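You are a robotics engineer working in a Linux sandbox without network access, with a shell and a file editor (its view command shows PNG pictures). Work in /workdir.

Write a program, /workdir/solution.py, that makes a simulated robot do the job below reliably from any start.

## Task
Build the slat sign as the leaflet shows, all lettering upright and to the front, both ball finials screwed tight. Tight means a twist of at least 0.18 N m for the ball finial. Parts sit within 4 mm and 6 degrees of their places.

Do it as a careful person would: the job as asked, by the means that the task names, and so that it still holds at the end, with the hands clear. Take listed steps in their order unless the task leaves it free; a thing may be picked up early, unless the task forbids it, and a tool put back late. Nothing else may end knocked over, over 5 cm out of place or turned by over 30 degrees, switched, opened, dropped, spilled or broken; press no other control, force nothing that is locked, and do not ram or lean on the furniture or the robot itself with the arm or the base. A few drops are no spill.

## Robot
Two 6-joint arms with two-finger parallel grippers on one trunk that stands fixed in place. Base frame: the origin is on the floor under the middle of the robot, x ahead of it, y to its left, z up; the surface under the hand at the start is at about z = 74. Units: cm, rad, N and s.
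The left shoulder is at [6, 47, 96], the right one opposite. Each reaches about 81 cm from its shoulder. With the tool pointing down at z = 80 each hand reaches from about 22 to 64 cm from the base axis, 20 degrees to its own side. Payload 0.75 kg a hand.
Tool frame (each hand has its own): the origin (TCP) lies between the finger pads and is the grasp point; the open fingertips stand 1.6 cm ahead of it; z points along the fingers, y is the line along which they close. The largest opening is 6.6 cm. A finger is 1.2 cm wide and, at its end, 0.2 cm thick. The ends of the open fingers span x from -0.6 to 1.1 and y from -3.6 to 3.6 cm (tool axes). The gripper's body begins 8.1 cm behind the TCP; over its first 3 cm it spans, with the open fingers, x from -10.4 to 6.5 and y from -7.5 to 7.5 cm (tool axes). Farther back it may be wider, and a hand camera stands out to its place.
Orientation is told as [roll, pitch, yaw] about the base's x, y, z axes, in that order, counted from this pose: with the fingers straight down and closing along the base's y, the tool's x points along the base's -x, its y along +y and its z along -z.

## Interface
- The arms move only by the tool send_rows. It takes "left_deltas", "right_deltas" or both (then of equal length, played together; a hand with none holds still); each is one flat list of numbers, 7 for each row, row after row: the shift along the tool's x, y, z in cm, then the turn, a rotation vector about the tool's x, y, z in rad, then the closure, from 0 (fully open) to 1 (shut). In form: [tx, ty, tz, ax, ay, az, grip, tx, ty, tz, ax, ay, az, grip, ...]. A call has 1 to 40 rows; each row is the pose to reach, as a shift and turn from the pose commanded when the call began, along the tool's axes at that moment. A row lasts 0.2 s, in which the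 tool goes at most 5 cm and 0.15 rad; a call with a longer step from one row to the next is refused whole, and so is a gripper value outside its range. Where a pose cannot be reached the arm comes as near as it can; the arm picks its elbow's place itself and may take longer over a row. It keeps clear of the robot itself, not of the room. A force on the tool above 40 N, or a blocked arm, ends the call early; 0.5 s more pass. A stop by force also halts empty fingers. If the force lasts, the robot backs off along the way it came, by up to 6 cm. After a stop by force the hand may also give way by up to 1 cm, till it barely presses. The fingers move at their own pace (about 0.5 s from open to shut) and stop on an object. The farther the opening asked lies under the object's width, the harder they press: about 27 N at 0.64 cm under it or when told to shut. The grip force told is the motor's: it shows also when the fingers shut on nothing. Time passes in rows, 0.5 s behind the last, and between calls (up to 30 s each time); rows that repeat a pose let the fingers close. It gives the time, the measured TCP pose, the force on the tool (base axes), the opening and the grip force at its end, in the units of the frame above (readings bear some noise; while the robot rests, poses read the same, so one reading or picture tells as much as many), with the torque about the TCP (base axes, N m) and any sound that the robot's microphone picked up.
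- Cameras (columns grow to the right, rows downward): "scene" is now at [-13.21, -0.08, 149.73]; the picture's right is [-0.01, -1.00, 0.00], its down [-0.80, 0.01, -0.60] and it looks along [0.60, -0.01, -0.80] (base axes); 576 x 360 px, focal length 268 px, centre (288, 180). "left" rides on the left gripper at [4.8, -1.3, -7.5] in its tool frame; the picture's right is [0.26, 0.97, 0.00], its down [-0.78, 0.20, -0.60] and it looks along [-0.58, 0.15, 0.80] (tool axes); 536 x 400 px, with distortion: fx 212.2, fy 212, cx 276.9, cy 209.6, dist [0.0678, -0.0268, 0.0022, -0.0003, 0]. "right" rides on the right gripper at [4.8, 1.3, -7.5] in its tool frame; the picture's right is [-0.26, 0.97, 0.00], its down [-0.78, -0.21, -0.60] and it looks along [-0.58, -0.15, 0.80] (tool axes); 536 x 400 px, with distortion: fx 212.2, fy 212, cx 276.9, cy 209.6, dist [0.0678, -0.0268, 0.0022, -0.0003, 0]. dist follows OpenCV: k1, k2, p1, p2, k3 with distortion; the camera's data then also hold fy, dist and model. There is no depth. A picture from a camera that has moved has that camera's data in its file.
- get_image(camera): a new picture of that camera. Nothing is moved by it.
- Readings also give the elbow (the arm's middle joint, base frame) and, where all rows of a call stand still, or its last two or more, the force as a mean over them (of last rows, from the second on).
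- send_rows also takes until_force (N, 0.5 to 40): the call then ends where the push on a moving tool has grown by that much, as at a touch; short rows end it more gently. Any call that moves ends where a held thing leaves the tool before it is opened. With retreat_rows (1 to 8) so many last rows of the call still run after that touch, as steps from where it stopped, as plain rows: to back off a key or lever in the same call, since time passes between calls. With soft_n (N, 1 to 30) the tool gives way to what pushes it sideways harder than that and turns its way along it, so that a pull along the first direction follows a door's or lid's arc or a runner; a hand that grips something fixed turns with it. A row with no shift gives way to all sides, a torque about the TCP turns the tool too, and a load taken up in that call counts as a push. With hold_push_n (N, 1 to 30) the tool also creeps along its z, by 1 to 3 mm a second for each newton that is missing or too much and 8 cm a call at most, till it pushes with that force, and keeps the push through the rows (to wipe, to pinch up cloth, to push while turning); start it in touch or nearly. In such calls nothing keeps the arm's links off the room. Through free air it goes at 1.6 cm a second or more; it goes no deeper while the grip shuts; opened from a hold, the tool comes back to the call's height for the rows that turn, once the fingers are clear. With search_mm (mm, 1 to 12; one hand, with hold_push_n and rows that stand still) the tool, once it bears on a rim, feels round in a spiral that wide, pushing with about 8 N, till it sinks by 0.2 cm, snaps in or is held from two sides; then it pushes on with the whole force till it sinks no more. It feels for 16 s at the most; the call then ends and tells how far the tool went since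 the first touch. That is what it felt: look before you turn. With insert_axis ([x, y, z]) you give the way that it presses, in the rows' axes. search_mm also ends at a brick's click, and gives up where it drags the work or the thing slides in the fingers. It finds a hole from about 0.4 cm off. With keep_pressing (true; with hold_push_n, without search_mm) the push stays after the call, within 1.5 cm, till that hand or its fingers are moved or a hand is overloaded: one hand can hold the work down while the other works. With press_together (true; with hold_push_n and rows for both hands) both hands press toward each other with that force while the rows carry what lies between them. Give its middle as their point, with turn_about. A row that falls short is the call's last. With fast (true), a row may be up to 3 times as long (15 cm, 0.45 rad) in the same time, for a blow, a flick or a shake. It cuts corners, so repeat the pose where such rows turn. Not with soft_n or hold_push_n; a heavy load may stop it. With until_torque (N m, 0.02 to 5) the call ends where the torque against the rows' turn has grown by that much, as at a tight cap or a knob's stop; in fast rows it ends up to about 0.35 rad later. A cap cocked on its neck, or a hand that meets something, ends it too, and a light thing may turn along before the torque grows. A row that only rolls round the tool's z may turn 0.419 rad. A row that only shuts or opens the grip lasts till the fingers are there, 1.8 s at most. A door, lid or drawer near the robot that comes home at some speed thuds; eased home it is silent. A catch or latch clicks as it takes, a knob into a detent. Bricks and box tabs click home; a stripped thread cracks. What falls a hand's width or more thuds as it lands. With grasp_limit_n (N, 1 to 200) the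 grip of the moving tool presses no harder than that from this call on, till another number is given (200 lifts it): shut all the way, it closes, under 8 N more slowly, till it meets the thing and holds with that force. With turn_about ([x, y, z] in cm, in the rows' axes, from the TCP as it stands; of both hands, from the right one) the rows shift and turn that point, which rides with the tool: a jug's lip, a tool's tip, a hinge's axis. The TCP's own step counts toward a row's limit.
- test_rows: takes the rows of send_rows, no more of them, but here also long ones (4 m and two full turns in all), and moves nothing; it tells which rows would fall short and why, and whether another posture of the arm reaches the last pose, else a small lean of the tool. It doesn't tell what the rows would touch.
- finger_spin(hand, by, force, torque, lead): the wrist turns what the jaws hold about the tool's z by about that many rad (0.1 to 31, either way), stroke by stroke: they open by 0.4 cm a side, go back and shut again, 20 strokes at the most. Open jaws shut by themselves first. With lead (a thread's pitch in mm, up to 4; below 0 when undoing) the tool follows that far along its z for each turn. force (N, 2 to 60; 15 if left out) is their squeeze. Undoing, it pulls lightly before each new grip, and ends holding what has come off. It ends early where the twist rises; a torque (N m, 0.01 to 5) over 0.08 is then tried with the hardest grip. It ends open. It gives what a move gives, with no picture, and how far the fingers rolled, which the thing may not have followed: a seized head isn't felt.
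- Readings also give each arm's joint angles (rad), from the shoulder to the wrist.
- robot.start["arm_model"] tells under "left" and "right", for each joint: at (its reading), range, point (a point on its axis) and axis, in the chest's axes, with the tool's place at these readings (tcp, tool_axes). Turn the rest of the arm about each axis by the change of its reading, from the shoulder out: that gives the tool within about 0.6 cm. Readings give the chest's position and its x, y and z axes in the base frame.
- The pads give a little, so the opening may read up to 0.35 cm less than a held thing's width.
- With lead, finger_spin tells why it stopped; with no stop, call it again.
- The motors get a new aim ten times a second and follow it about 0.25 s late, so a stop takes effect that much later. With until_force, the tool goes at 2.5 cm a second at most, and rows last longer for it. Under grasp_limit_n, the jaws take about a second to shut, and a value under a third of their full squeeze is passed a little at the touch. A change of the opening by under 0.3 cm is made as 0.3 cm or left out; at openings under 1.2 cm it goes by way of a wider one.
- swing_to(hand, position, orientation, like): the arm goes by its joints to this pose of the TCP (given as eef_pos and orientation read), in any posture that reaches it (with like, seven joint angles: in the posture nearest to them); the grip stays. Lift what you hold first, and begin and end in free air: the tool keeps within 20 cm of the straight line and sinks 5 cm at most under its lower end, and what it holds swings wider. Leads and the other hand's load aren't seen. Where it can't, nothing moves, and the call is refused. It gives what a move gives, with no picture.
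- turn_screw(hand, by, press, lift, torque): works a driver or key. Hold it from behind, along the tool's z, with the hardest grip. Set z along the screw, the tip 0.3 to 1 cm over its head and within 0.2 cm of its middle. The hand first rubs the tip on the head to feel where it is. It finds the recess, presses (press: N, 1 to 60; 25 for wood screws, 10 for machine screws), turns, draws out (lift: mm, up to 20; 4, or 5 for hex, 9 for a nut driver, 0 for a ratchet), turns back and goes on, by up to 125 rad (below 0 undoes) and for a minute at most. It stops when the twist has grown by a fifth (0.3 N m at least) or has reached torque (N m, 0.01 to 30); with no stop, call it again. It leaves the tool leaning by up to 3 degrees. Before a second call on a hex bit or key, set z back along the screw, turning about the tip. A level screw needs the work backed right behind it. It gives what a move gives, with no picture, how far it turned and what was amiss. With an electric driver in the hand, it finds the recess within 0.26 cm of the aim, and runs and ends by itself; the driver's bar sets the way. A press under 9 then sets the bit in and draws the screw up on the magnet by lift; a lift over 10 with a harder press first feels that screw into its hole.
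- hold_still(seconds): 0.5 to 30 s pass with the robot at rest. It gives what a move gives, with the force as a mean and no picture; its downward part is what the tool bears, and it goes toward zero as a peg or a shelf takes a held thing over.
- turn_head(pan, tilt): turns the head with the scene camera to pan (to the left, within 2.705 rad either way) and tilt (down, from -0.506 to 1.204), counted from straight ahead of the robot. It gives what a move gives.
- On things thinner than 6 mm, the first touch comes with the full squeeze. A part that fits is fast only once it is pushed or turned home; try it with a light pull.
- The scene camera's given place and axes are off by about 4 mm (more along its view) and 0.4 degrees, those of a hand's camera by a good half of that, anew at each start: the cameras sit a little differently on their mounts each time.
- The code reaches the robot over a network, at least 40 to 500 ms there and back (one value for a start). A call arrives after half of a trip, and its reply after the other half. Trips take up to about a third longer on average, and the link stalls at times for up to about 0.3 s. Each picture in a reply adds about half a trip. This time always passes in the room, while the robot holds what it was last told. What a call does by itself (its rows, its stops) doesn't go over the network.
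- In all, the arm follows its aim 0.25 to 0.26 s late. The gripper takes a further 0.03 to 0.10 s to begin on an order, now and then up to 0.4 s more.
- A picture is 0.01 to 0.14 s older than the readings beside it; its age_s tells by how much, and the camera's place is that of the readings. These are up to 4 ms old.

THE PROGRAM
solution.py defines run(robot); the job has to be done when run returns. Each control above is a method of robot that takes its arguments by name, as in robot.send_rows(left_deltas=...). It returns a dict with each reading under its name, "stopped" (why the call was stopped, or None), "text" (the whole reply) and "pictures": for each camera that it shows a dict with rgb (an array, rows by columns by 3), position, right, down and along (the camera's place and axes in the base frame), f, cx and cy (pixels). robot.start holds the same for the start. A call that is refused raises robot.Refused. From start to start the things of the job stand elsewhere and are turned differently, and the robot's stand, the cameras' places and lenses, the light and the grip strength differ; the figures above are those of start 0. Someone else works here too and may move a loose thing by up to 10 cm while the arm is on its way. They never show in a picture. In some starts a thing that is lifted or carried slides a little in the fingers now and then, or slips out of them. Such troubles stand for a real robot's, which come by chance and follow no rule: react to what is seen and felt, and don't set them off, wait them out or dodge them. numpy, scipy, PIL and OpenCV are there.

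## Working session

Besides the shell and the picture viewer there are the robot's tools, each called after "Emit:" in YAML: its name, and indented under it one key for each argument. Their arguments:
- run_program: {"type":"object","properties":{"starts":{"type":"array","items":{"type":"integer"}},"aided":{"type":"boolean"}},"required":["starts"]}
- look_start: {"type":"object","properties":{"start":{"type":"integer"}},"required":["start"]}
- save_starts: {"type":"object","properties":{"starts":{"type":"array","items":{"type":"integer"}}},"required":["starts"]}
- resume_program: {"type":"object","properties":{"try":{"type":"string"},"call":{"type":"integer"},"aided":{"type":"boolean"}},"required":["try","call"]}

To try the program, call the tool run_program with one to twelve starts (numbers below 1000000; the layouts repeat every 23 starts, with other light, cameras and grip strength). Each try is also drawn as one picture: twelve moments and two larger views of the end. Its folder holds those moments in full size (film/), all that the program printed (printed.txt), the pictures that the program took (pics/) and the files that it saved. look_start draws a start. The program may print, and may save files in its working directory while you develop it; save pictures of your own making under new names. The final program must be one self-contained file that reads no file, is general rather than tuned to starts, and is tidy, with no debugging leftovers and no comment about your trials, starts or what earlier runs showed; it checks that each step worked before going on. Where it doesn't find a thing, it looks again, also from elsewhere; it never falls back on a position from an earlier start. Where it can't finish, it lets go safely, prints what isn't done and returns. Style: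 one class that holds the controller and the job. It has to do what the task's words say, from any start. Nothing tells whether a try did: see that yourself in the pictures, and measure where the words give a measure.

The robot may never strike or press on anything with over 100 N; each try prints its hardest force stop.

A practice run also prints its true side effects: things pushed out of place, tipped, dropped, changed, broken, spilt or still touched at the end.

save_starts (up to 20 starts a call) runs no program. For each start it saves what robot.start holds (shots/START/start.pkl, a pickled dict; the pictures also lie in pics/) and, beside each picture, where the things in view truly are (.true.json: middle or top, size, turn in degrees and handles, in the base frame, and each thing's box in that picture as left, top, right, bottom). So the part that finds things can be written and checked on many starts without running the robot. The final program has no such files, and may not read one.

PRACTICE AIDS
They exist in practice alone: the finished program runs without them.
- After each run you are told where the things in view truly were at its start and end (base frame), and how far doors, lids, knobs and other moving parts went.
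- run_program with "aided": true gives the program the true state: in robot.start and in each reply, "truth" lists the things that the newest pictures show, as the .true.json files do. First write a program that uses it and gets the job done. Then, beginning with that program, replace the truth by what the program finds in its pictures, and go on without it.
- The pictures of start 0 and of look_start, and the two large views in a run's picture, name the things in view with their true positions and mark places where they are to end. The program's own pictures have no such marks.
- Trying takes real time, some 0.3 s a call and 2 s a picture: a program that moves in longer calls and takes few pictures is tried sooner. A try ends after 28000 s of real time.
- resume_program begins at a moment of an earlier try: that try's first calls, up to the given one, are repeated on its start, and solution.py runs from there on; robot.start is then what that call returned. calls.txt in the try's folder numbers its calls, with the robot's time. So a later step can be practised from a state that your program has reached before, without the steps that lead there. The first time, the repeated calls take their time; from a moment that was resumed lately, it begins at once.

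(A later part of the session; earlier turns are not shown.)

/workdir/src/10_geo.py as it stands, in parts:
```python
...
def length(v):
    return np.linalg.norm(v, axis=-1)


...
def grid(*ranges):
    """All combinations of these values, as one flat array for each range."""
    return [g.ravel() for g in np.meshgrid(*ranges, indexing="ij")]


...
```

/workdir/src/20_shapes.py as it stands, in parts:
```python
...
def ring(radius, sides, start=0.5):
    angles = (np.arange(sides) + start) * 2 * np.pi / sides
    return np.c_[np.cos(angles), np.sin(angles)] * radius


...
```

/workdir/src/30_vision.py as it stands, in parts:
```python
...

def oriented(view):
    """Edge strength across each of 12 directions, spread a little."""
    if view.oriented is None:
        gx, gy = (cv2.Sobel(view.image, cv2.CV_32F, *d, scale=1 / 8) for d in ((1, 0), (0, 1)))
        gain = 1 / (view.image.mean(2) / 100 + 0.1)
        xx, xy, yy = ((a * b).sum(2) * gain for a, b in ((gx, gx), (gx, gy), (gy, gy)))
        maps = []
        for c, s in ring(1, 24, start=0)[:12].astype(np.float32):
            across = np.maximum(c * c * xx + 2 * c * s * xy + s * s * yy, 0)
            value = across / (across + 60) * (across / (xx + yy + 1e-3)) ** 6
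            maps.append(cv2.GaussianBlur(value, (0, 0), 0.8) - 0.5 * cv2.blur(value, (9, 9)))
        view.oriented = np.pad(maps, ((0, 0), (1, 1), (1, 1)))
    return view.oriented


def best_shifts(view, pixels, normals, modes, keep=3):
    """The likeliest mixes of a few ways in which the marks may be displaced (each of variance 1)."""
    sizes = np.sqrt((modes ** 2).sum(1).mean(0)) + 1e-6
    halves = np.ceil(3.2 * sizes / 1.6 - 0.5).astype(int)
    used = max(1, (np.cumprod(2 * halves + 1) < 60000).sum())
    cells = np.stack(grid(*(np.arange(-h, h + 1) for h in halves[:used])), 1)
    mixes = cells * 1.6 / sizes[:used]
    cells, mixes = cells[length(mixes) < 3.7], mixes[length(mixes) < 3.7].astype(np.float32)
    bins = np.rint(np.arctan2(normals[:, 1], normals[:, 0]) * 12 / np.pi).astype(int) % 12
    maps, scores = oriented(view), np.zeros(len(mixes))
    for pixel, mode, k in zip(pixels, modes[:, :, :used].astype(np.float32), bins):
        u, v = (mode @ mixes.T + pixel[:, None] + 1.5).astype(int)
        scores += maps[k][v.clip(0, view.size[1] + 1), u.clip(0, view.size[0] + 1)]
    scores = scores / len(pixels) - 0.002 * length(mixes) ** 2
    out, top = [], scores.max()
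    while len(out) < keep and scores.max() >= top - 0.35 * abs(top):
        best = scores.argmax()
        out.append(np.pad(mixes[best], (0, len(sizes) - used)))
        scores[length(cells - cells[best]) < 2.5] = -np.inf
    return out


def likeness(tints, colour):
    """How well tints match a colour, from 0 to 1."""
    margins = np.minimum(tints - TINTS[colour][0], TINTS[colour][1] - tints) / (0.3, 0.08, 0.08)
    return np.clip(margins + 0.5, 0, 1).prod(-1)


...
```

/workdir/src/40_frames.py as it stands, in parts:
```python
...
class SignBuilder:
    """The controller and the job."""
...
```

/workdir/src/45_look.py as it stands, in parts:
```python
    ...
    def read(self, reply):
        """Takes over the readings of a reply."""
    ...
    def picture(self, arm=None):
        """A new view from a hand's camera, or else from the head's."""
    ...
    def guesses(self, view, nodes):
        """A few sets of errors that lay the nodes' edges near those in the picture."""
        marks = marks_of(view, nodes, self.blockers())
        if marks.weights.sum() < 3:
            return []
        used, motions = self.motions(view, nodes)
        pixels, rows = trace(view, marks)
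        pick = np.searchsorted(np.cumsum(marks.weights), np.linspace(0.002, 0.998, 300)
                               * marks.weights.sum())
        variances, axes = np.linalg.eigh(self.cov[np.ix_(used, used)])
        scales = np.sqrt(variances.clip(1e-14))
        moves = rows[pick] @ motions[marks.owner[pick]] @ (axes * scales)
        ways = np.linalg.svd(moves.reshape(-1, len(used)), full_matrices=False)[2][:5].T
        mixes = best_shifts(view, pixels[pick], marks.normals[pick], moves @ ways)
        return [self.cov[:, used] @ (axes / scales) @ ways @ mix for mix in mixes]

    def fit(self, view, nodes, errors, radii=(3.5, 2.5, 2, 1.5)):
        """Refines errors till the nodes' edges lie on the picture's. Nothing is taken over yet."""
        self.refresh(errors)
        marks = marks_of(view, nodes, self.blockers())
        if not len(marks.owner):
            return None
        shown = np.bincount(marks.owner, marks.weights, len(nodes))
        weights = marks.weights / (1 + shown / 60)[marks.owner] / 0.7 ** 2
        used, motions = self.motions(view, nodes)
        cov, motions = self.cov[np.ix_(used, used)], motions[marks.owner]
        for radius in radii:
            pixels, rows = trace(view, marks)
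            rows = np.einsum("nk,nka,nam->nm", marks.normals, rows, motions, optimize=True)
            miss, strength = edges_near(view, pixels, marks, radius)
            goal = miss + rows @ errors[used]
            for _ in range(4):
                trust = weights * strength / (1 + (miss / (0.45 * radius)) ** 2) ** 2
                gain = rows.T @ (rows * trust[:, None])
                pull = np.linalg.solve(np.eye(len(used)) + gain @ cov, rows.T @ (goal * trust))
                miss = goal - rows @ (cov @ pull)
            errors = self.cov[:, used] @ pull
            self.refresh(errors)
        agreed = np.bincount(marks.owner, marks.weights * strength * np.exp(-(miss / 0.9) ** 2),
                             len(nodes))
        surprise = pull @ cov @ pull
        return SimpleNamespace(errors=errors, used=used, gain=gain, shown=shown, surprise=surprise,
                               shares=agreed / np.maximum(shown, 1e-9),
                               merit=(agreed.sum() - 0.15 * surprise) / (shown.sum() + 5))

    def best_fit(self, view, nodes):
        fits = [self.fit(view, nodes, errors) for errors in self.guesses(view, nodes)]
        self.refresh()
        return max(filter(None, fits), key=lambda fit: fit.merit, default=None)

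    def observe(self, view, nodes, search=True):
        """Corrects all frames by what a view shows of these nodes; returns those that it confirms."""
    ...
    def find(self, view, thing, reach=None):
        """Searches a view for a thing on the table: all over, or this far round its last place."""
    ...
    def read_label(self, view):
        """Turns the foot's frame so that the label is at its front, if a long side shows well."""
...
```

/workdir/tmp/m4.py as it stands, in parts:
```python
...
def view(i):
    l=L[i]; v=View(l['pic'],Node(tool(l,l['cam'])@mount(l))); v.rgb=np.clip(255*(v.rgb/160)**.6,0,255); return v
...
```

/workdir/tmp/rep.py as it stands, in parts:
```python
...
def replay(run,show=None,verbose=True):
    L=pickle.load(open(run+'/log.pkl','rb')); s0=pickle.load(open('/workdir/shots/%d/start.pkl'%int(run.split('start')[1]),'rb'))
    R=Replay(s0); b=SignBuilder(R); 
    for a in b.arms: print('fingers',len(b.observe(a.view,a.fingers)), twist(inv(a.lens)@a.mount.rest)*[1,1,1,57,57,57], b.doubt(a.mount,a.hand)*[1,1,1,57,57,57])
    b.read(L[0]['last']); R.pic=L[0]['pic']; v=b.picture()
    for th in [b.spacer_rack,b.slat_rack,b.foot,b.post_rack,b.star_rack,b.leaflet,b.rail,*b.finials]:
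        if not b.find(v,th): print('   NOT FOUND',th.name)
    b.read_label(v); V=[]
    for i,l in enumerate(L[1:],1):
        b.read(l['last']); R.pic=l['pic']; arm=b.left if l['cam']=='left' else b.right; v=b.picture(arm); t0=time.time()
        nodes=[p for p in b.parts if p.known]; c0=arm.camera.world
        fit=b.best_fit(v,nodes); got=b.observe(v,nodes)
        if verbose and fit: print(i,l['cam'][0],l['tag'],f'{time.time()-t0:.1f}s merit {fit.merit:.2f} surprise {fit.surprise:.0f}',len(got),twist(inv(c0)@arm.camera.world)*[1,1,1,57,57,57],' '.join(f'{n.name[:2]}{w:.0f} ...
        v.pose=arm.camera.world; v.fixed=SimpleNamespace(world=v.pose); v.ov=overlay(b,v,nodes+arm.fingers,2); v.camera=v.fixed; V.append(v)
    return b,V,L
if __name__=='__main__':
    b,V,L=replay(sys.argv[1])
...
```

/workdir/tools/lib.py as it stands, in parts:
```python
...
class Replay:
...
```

View /workdir/tmp/a.png

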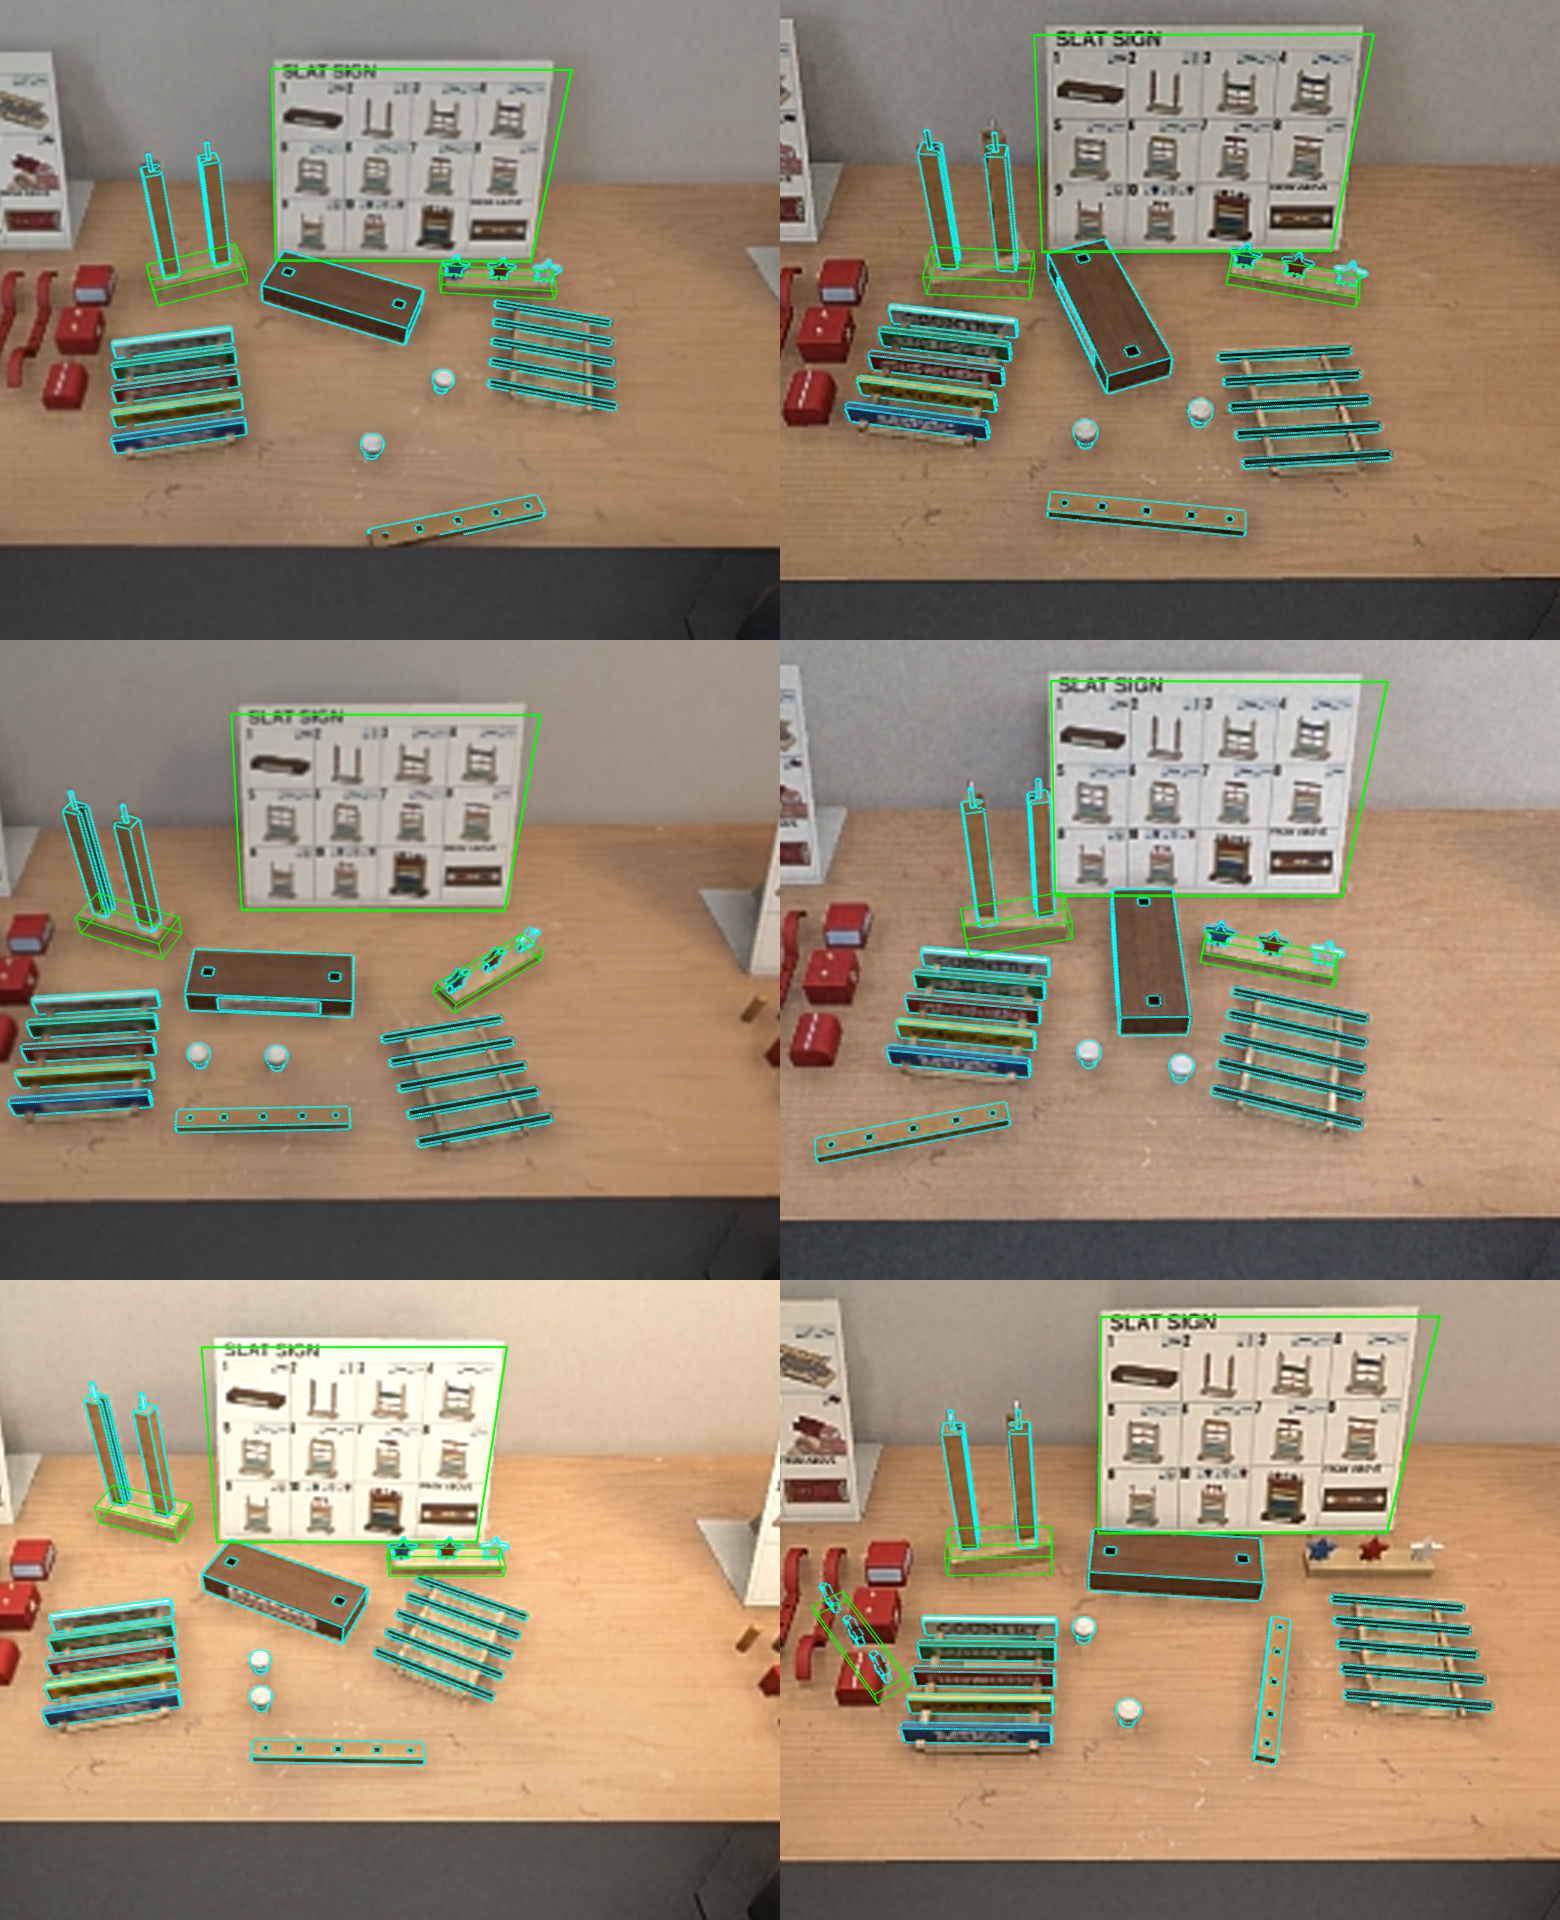

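```bash
cd /workdir && python - <<'E'
s=open('src/45_look.py').read()
s=s.replace('''        ways = np.linalg.svd(moves.reshape(-1, len(used)), full_matrices=False)[2][:5].T
''','''        ways = np.linalg.eigh(np.tensordot(moves, moves, ((0, 1), (0, 1))))[1][:, :-6:-1]
''')
open('src/45_look.py','w').write(s)
E
rm tmp/a.png; python tmp/rep.py runs/005_start0 "[5,8,11,14]"
```

```text
fingers 2 [ 0.14  0.11 -0.    0.05  0.05  0.15] [0.05 0.05 0.04 0.24 0.25 0.17]
fingers 2 [-0.25  0.18  0.16  0.04 -0.02  0.13] [0.05 0.04 0.03 0.22 0.25 0.15]
   NOT FOUND finial
1 l posttop1 0.4s merit 0.78 surprise 1 2 [-0.02 -0.06 -0.15  0.75  0.79 -1.61] fo20/5 po130/80 po229/85
2 l posttop0 0.2s merit 0.70 surprise 1 2 [-0.14 -0.04  0.02  0.02  0.26 -0.05] po56/54 po151/78
3 l postside0 0.3s merit 0.78 surprise 1 2 [-0.02 -0.03  0.    0.02  0.07 -0.02] po71/73 po222/81
4 l postside1 0.2s merit 0.78 surprise 2 2 [ 0.02  0.03 -0.08 -0.03 -0.22  0.02] po151/70 po227/85
5 l postbase 0.4s merit 0.75 surprise 8 5 [ 0.21  0.11  0.17 -0.19  0.06 -0.04] fo87/62 cr61/57 po212/75 po339/82 sl24/91
6 l slats 0.5s merit 0.73 surprise 6 9 [ 0.05 -0.04 -0.01 -0.1  -0.37 -0.16] fo223/65 cr113/62 po185/55 sl19/96 sl117/95 sl150/92 sl139/90 sl111/68 st32/63
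7 l slats 0.4s merit 0.88 surprise 5 7 [-0.04 -0.05 -0.02  0.   -0.11 -0.1 ] po44/90 po132/79 sl65/93 sl117/95 sl185/91 sl139/92 sl149/80
8 l slats 0.4s merit 0.83 surprise 7 8 [-0.03  0.09 -0.14  0.36 -0.14  0.02] cr92/77 po64/88 po121/76 sl212/85 sl207/90 sl125/86 sl97/84 sl89/77
9 l slats 0.4s merit 0.76 surprise 6 17 [-0.1  -0.1  -0.07 -0.07 -0.03  0.16] fo166/71 cr144/66 po13/82 sl127/77 sl73/86 sl104/78 sl172/92 sl136/79 sp18/62 sp7/74 sp14/78 sp27/78 sp39/65 fi29/70 st30/65 st26/57 st17/58
10 l slats 0.3s merit 0.80 surprise 8 7 [ 0.04 -0.04 -0.11  0.21 -0.02 -0.06] fo24/92 cr148/83 sl149/78 sl136/75 sl191/78 sl141/84 sl41/88
11 r spacers 0.5s merit 0.51 surprise 5 5 [ 1.9  -0.35 -0.7   2.27  1.27  4.52] fo62/22 sp28/71 sp135/61 sp124/67 sp106/74 sp115/61 fi34/12 st37/20 st35/20 st35/5
12 r spacers 0.8s merit 0.52 surprise 15 12 [ 0.03 -0.14 -0.14  0.87  0.1  -0.33] fo148/43 cr73/13 po40/47 po38/24 sl9/50 sl20/48 sl40/47 sl53/57 sl54/44 sp88/70 sp66/74 sp97/71 sp159/72 sp146/55 fi39/11 st9/29
13 r stars 0.3s merit 0.24 surprise 5 0 [0. 0. 0. 0. 0. 0.] fo152/35 st66/18 st63/18 st63/13
14 r stars 0.3s merit 0.15 surprise 2 0 [0. 0. 0. 0. 0. 0.] fo84/16 st70/23 st79/13 st34/2
15 r foot 0.4s merit 0.40 surprise 11 1 [-0.74  0.44  0.28 -0.21 -0.45 -0.32] fo460/40 cr25/10 po101/31 sl79/62
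16 r rail 0.4s merit 0.30 surprise 10 3 [-0.11  0.24 -0.01 -0.13  0.03  0.31] fo283/44 cr317/4 sl56/37 sl102/60 sp42/53 fi15/9
17 r finial 0.3s merit 0.31 surprise 10 1 [ 0.04 -0.04 -0.03 -0.25 -0.01 -0.08] fo208/52 cr238/22 po54/22 po38/27 sl35/16 sl63/33 sp13/29 fi17/5
18 r finial 0.6s merit 0.34 surprise 13 5 [-0.05  0.06  0.34 -1.55  0.04  0.21] fo165/51 cr194/14 po150/18 po102/30 sl13/33 sl15/21 sp7/0 sp30/51 sp49/62 sp67/66 sp82/65 fi60/3
[-0.27  0.22 -0.11  0.25  0.08  1.72] [ 6.05 46.54 96.14] [0.15 0.13 0.18 0.2  0.21 0.31]
[-0.95 -0.34 -0.29  3.79 -0.02  0.29] [  5.86 -45.95  95.67] [0.06 0.12 0.11 0.22 0.19 0.25]
```

```bash
cd /workdir && python - <<'E'
s=open('src/30_vision.py').read()
a=s.index('def oriented'); b=s.index('def likeness')
s=s[:a]+'''def oriented(view, blur):
    """Edge strength across each of 12 directions, spread by this many pixels."""
    if view.oriented is None:
        gx, gy = (cv2.Sobel(view.image, cv2.CV_32F, *d, scale=1 / 8) for d in ((1, 0), (0, 1)))
        gain = 1 / (view.image.mean(2) / 100 + 0.1)
        xx, xy, yy = ((a * b).sum(2) * gain for a, b in ((gx, gx), (gx, gy), (gy, gy)))
        across = [np.maximum(c * c * xx + 2 * c * s * xy + s * s * yy, 0)
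                  for c, s in ring(1, 24, start=0)[:12].astype(np.float32)]
        view.oriented = [a / (a + 60) * (a / (xx + yy + 1e-3)) ** 6 for a in across]
    width = 2 * int(5 * blur) + 1
    return [np.pad(cv2.GaussianBlur(m, (0, 0), blur) - 0.5 * cv2.blur(m, (width, width)), 1)
            for m in view.oriented]


def best_mixes(view, pixels, normals, modes, keep=4):
    """The likeliest mixes of the ways in which marks may be displaced, each of variance 1.

    The search begins on a coarse grid and narrows round its best points.
    """
    sizes = np.sqrt((modes ** 2).sum(1).mean(0)) + 1e-6
    bins = np.rint(np.arctan2(normals[:, 1], normals[:, 0]) * 12 / np.pi).astype(int) % 12
    step = 1.5
    while np.prod(2 * np.rint(3.3 * sizes / step) + 1) > 150000:
        step *= 1.5
    shifts = step * np.stack(grid(*(np.arange(-n, n + 1) for n in np.rint(3.3 * sizes / step))), 1)
    while True:
        shifts = shifts[length(shifts / sizes) < 4]
        mixes, maps = np.float32(shifts / sizes), oriented(view, 0.55 * step)
        scores = np.zeros(len(mixes))
        for pixel, mode, k in zip(np.float32(pixels + 1.5), np.float32(modes), bins):
            u, v = (mode @ mixes.T + pixel[:, None]).astype(int)
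            scores += maps[k][v.clip(0, view.size[1] + 1), u.clip(0, view.size[0] + 1)]
        scores = scores / len(pixels) - 0.003 / step * length(mixes) ** 2
        peaks, least = [], scores.max() - 0.4 * abs(scores.max())
        while len(peaks) < (keep if step < 2 else 25) and scores.max() >= least:
            peaks.append(shifts[scores.argmax()])
            scores[length(shifts - peaks[-1]) < 2.1 * step] = -np.inf
        if step < 2:
            return np.array(peaks) / sizes
        step /= 1.5
        around = np.stack(grid(*([-1, 0, 1] if size > step / 5 else [0] for size in sizes)), 1)
        shifts = (np.array(peaks)[:, None] + step * around).reshape(-1, len(sizes))


'''+s[b:]
open('src/30_vision.py','w').write(s)
s=open('src/45_look.py').read()
s=s.replace("best_shifts","best_mixes").replace("[:, :-6:-1]","[:, :-7:-1]").replace("radii=(3.5, 2.5, 2, 1.5)","radii=(4, 3, 2.5, 2, 1.5)")
open('src/45_look.py','w').write(s)
E
cat > tmp/first.py <<'E'
exec(open('/workdir/tmp/rep.py').read().split("if __name__")[0])
import copy
for run in ['runs/007_start0','runs/007_start10','runs/007_start17']:
    L=pickle.load(open(run+'/log.pkl','rb')); s0=pickle.load(open('/workdir/shots/%d/start.pkl'%int(run.split('start')[1]),'rb'))
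    R=Replay(s0); b=SignBuilder(R)
    for a in b.arms: b.observe(a.view,a.fingers)
    b.read(L[0]['last']); R.pic=L[0]['pic']; v=b.picture()
    for th in [b.spacer_rack,b.slat_rack,b.foot,b.post_rack,b.star_rack,b.leaflet,b.rail,*b.finials]:
        if not b.find(v,th): print('   NOT FOUND',th.name)
    b.read_label(v); out=[]; t0=time.time()
    for i,l in enumerate(L[1:],1):
        b.read(l['last']); R.pic=l['pic']; arm=b.left if l['cam']=='left' else b.right; v=b.picture(arm)
        fit=b.best_fit(v,[p for p in b.parts if p.known]); out.append(f"{l['cam'][0]}{fit.merit*100:.0f}/{fit.shown.sum():.0f}/{fit.errors[arm.joints.slot][3]/DEG:.0f}" if fit else '-')
    print(run,(time.time()-t0)/44,' '.join(out))
E
python tmp/first.py; python tmp/rep.py runs/005_start0 "[5,8,11,14]"
```

```text
runs/007_start0 0.7896635478193109 l79/979/1 l77/1138/1 l86/636/0 l77/1104/2 l77/1169/1 l82/1153/2 l75/1189/2 l81/972/1 l75/1142/2 l81/1058/3 l86/750/1 l83/888/1 l75/1063/2 l75/1121/2 l88/628/1 l75/1075/1 l77/1409/1 l82/874/1 l70/1462/1 l80/1190/2 l74/1132/1 l81/947/0 r73/1329/3 r69/1259/3 r64/919/3 r71/918/3 r70/1285/4 r64/954/3 r69/1564/3 r70/1697/3 r72/1372/4 r71/1192/4 r71/838/3 r65/1494/4 r76/880/3 r72/1194/3 r69/1421/3 r71/1326/3 r69/898/3 r70/679/3 r67/928/3 r71/965/4 r65/994/3 r61/962/3
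runs/007_start10 0.7844626740975813 l83/985/7 l81/1121/8 l89/668/7 l85/877/7 l80/1067/7 l82/956/7 l79/1159/7 l72/869/5 l78/1120/7 l87/944/8 l85/868/7 l90/789/7 l78/993/7 l78/1145/7 l81/1281/7 l82/1185/7 l51/1071/8 l81/1221/7 l76/1016/7 l81/974/7 l81/1164/8 l79/1046/8 r72/547/-6 r78/622/-4 r75/606/-5 r74/698/-5 r76/548/-5 r73/681/-4 r73/1173/-5 r76/695/-4 r70/616/-5 r69/1424/-4 r78/777/-4 r72/1112/-4 r69/1270/-4 r74/1222/-5 r72/1014/-4 r71/901/-4 r70/1380/-3 r65/999/-3 r62/971/-4 r69/1138/-4 r74/710/-4 r82/742/-6
runs/007_start17 0.7582172372124412 l74/1066/3 l75/1312/4 l78/664/3 l78/784/4 l78/1005/4 l79/1150/3 l79/1039/4 l80/990/3 l78/1012/4 l81/893/4 l72/924/4 l83/720/4 l76/878/4 l74/1247/4 l73/1465/3 l74/1329/4 l76/1137/4 l73/1278/3 l77/937/4 l75/920/3 l73/1162/4 l76/1046/4 r63/560/1 r64/780/2 r66/604/-0 r72/544/0 r63/731/0 r65/520/0 r68/707/0 r60/846/-0 r62/781/0 r64/861/1 r56/1393/-0 r59/708/0 r56/1156/-0 r58/1219/0 r59/1263/-1 r61/755/-0 r63/691/0 r61/833/0 r62/791/0 r63/1209/-0 r59/605/0 r62/711/-0
fingers 2 [ 0.14  0.11 -0.    0.05  0.05  0.15] [0.05 0.05 0.04 0.24 0.25 0.17]
fingers 2 [-0.25  0.18  0.16  0.04 -0.02  0.13] [0.05 0.04 0.03 0.22 0.25 0.15]
1 l posttop1 0.9s merit 0.82 surprise 1 3 [-0.04 -0.08 -0.14  0.54  1.08 -1.86] fo6/100 po130/80 po220/84
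2 l posttop0 0.4s merit 0.69 surprise 2 2 [-0.06 -0.02  0.05  0.02 -0.   -0.01] po56/54 po150/77
3 l postside0 0.5s merit 0.78 surprise 1 2 [-0.04 -0.04 -0.01  0.11  0.04  0.04] po69/74 po226/81
4 l postside1 0.4s merit 0.78 surprise 2 2 [ 0.03  0.02 -0.1  -0.   -0.17  0.03] po154/70 po230/86
5 l postbase 0.8s merit 0.74 surprise 11 5 [ 0.16  0.02  0.24 -0.12 -0.12  0.02] fo86/61 cr62/55 po207/75 po339/81 sl25/89
6 l slats 1.3s merit 0.74 surprise 5 9 [ 0.05 -0.01 -0.1   0.01 -0.24 -0.03] fo224/67 cr113/62 po182/55 sl21/96 sl125/94 sl152/92 sl141/90 sl110/68 st30/66
7 l slats 0.7s merit 0.87 surprise 16 8 [-0.03 -0.03 -0.02 -0.05 -0.03 -0.01] po41/91 po135/79 sl61/93 sl119/95 sl189/90 sl140/92 sl147/80 fi7/54
8 l slats 1.1s merit 0.82 surprise 11 9 [-0.06  0.15 -0.16  0.48 -0.15  0.13] cr100/76 po66/88 po118/75 sl213/86 sl207/89 sl123/86 sl96/84 sl89/78 fi17/50
9 l slats 1.3s merit 0.75 surprise 8 18 [-0.15 -0.11 -0.05  0.    0.03  0.28] fo168/71 cr143/66 po13/82 sl127/76 sl73/86 sl102/78 sl171/92 sl135/78 sp18/59 sp7/73 sp14/78 sp27/78 sp39/65 fi29/71 fi31/69 st30/65 st26/57 st16/62
10 l slats 0.6s merit 0.79 surprise 8 7 [ 0.04 -0.05 -0.1   0.16 -0.08 -0.11] fo25/91 cr148/83 sl149/76 sl136/75 sl191/77 sl141/83 sl40/88
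11 r spacers 1.2s merit 0.70 surprise 10 12 [ 0.09 -0.03 -0.24  0.8   0.48  4.31] fo29/66 cr32/75 sp23/94 sp124/70 sp131/76 sp125/75 sp116/71 fi35/64 fi29/46 st37/66 st34/64 st34/66
12 r spacers 1.5s merit 0.68 surprise 15 17 [-0.34 -0.13 -0.04 -0.02  0.69  0.23] fo165/56 cr64/72 po40/70 po37/74 sl9/74 sl22/77 sl40/74 sl51/77 sl52/62 sp91/70 sp58/86 sp125/69 sp181/73 sp145/68 fi38/47 fi31/65 st40/59
13 r stars 0.4s merit 0.62 surprise 8 4 [-0.02  0.09  0.06  0.11 -0.02 -0.17] fo111/60 st65/61 st63/61 st64/74
14 r stars 0.3s merit 0.56 surprise 12 4 [ 0.31  0.29  0.78 -2.41  0.76  0.55] fo75/49 st80/51 st66/65 st44/71
15 r foot 0.6s merit 0.69 surprise 6 6 [ 0.07 -0.01 -0.    0.18  0.27  0.28] fo436/69 cr26/57 po44/64 sl7/68 sl67/83 st19/72
16 r rail 0.4s merit 0.70 surprise 5 7 [ 0.11 -0.03 -0.03  0.14 -0.01  0.06] fo290/69 cr321/72 sl43/71 sl82/84 sp7/60 sp60/59 sp13/37 fi9/54
17 r finial 0.7s merit 0.66 surprise 4 11 [ 0.02 -0.05 -0.01 -0.03  0.18  0.05] fo242/55 cr237/67 po52/92 po37/79 sl8/82 sl44/77 sp24/68 sp32/62 sp35/62 fi20/90 fi28/54
18 r finial 1.1s merit 0.61 surprise 6 11 [ 0.08  0.05 -0.06 -0.24  0.21  0.1 ] fo179/59 cr181/66 po148/54 po100/70 sl8/61 sp21/78 sp45/70 sp63/70 sp85/68 sp105/65 fi61/26 fi39/61
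[-0.22  0.35 -0.12  0.26  0.    1.76] [ 6.01 47.29 96.24] [0.13 0.11 0.18 0.2  0.2  0.3 ]
[-0.97 -0.42 -0.27  3.23 -0.12  0.75] [  5.84 -47.28  95.81] [0.04 0.05 0.06 0.12 0.13 0.21]
```

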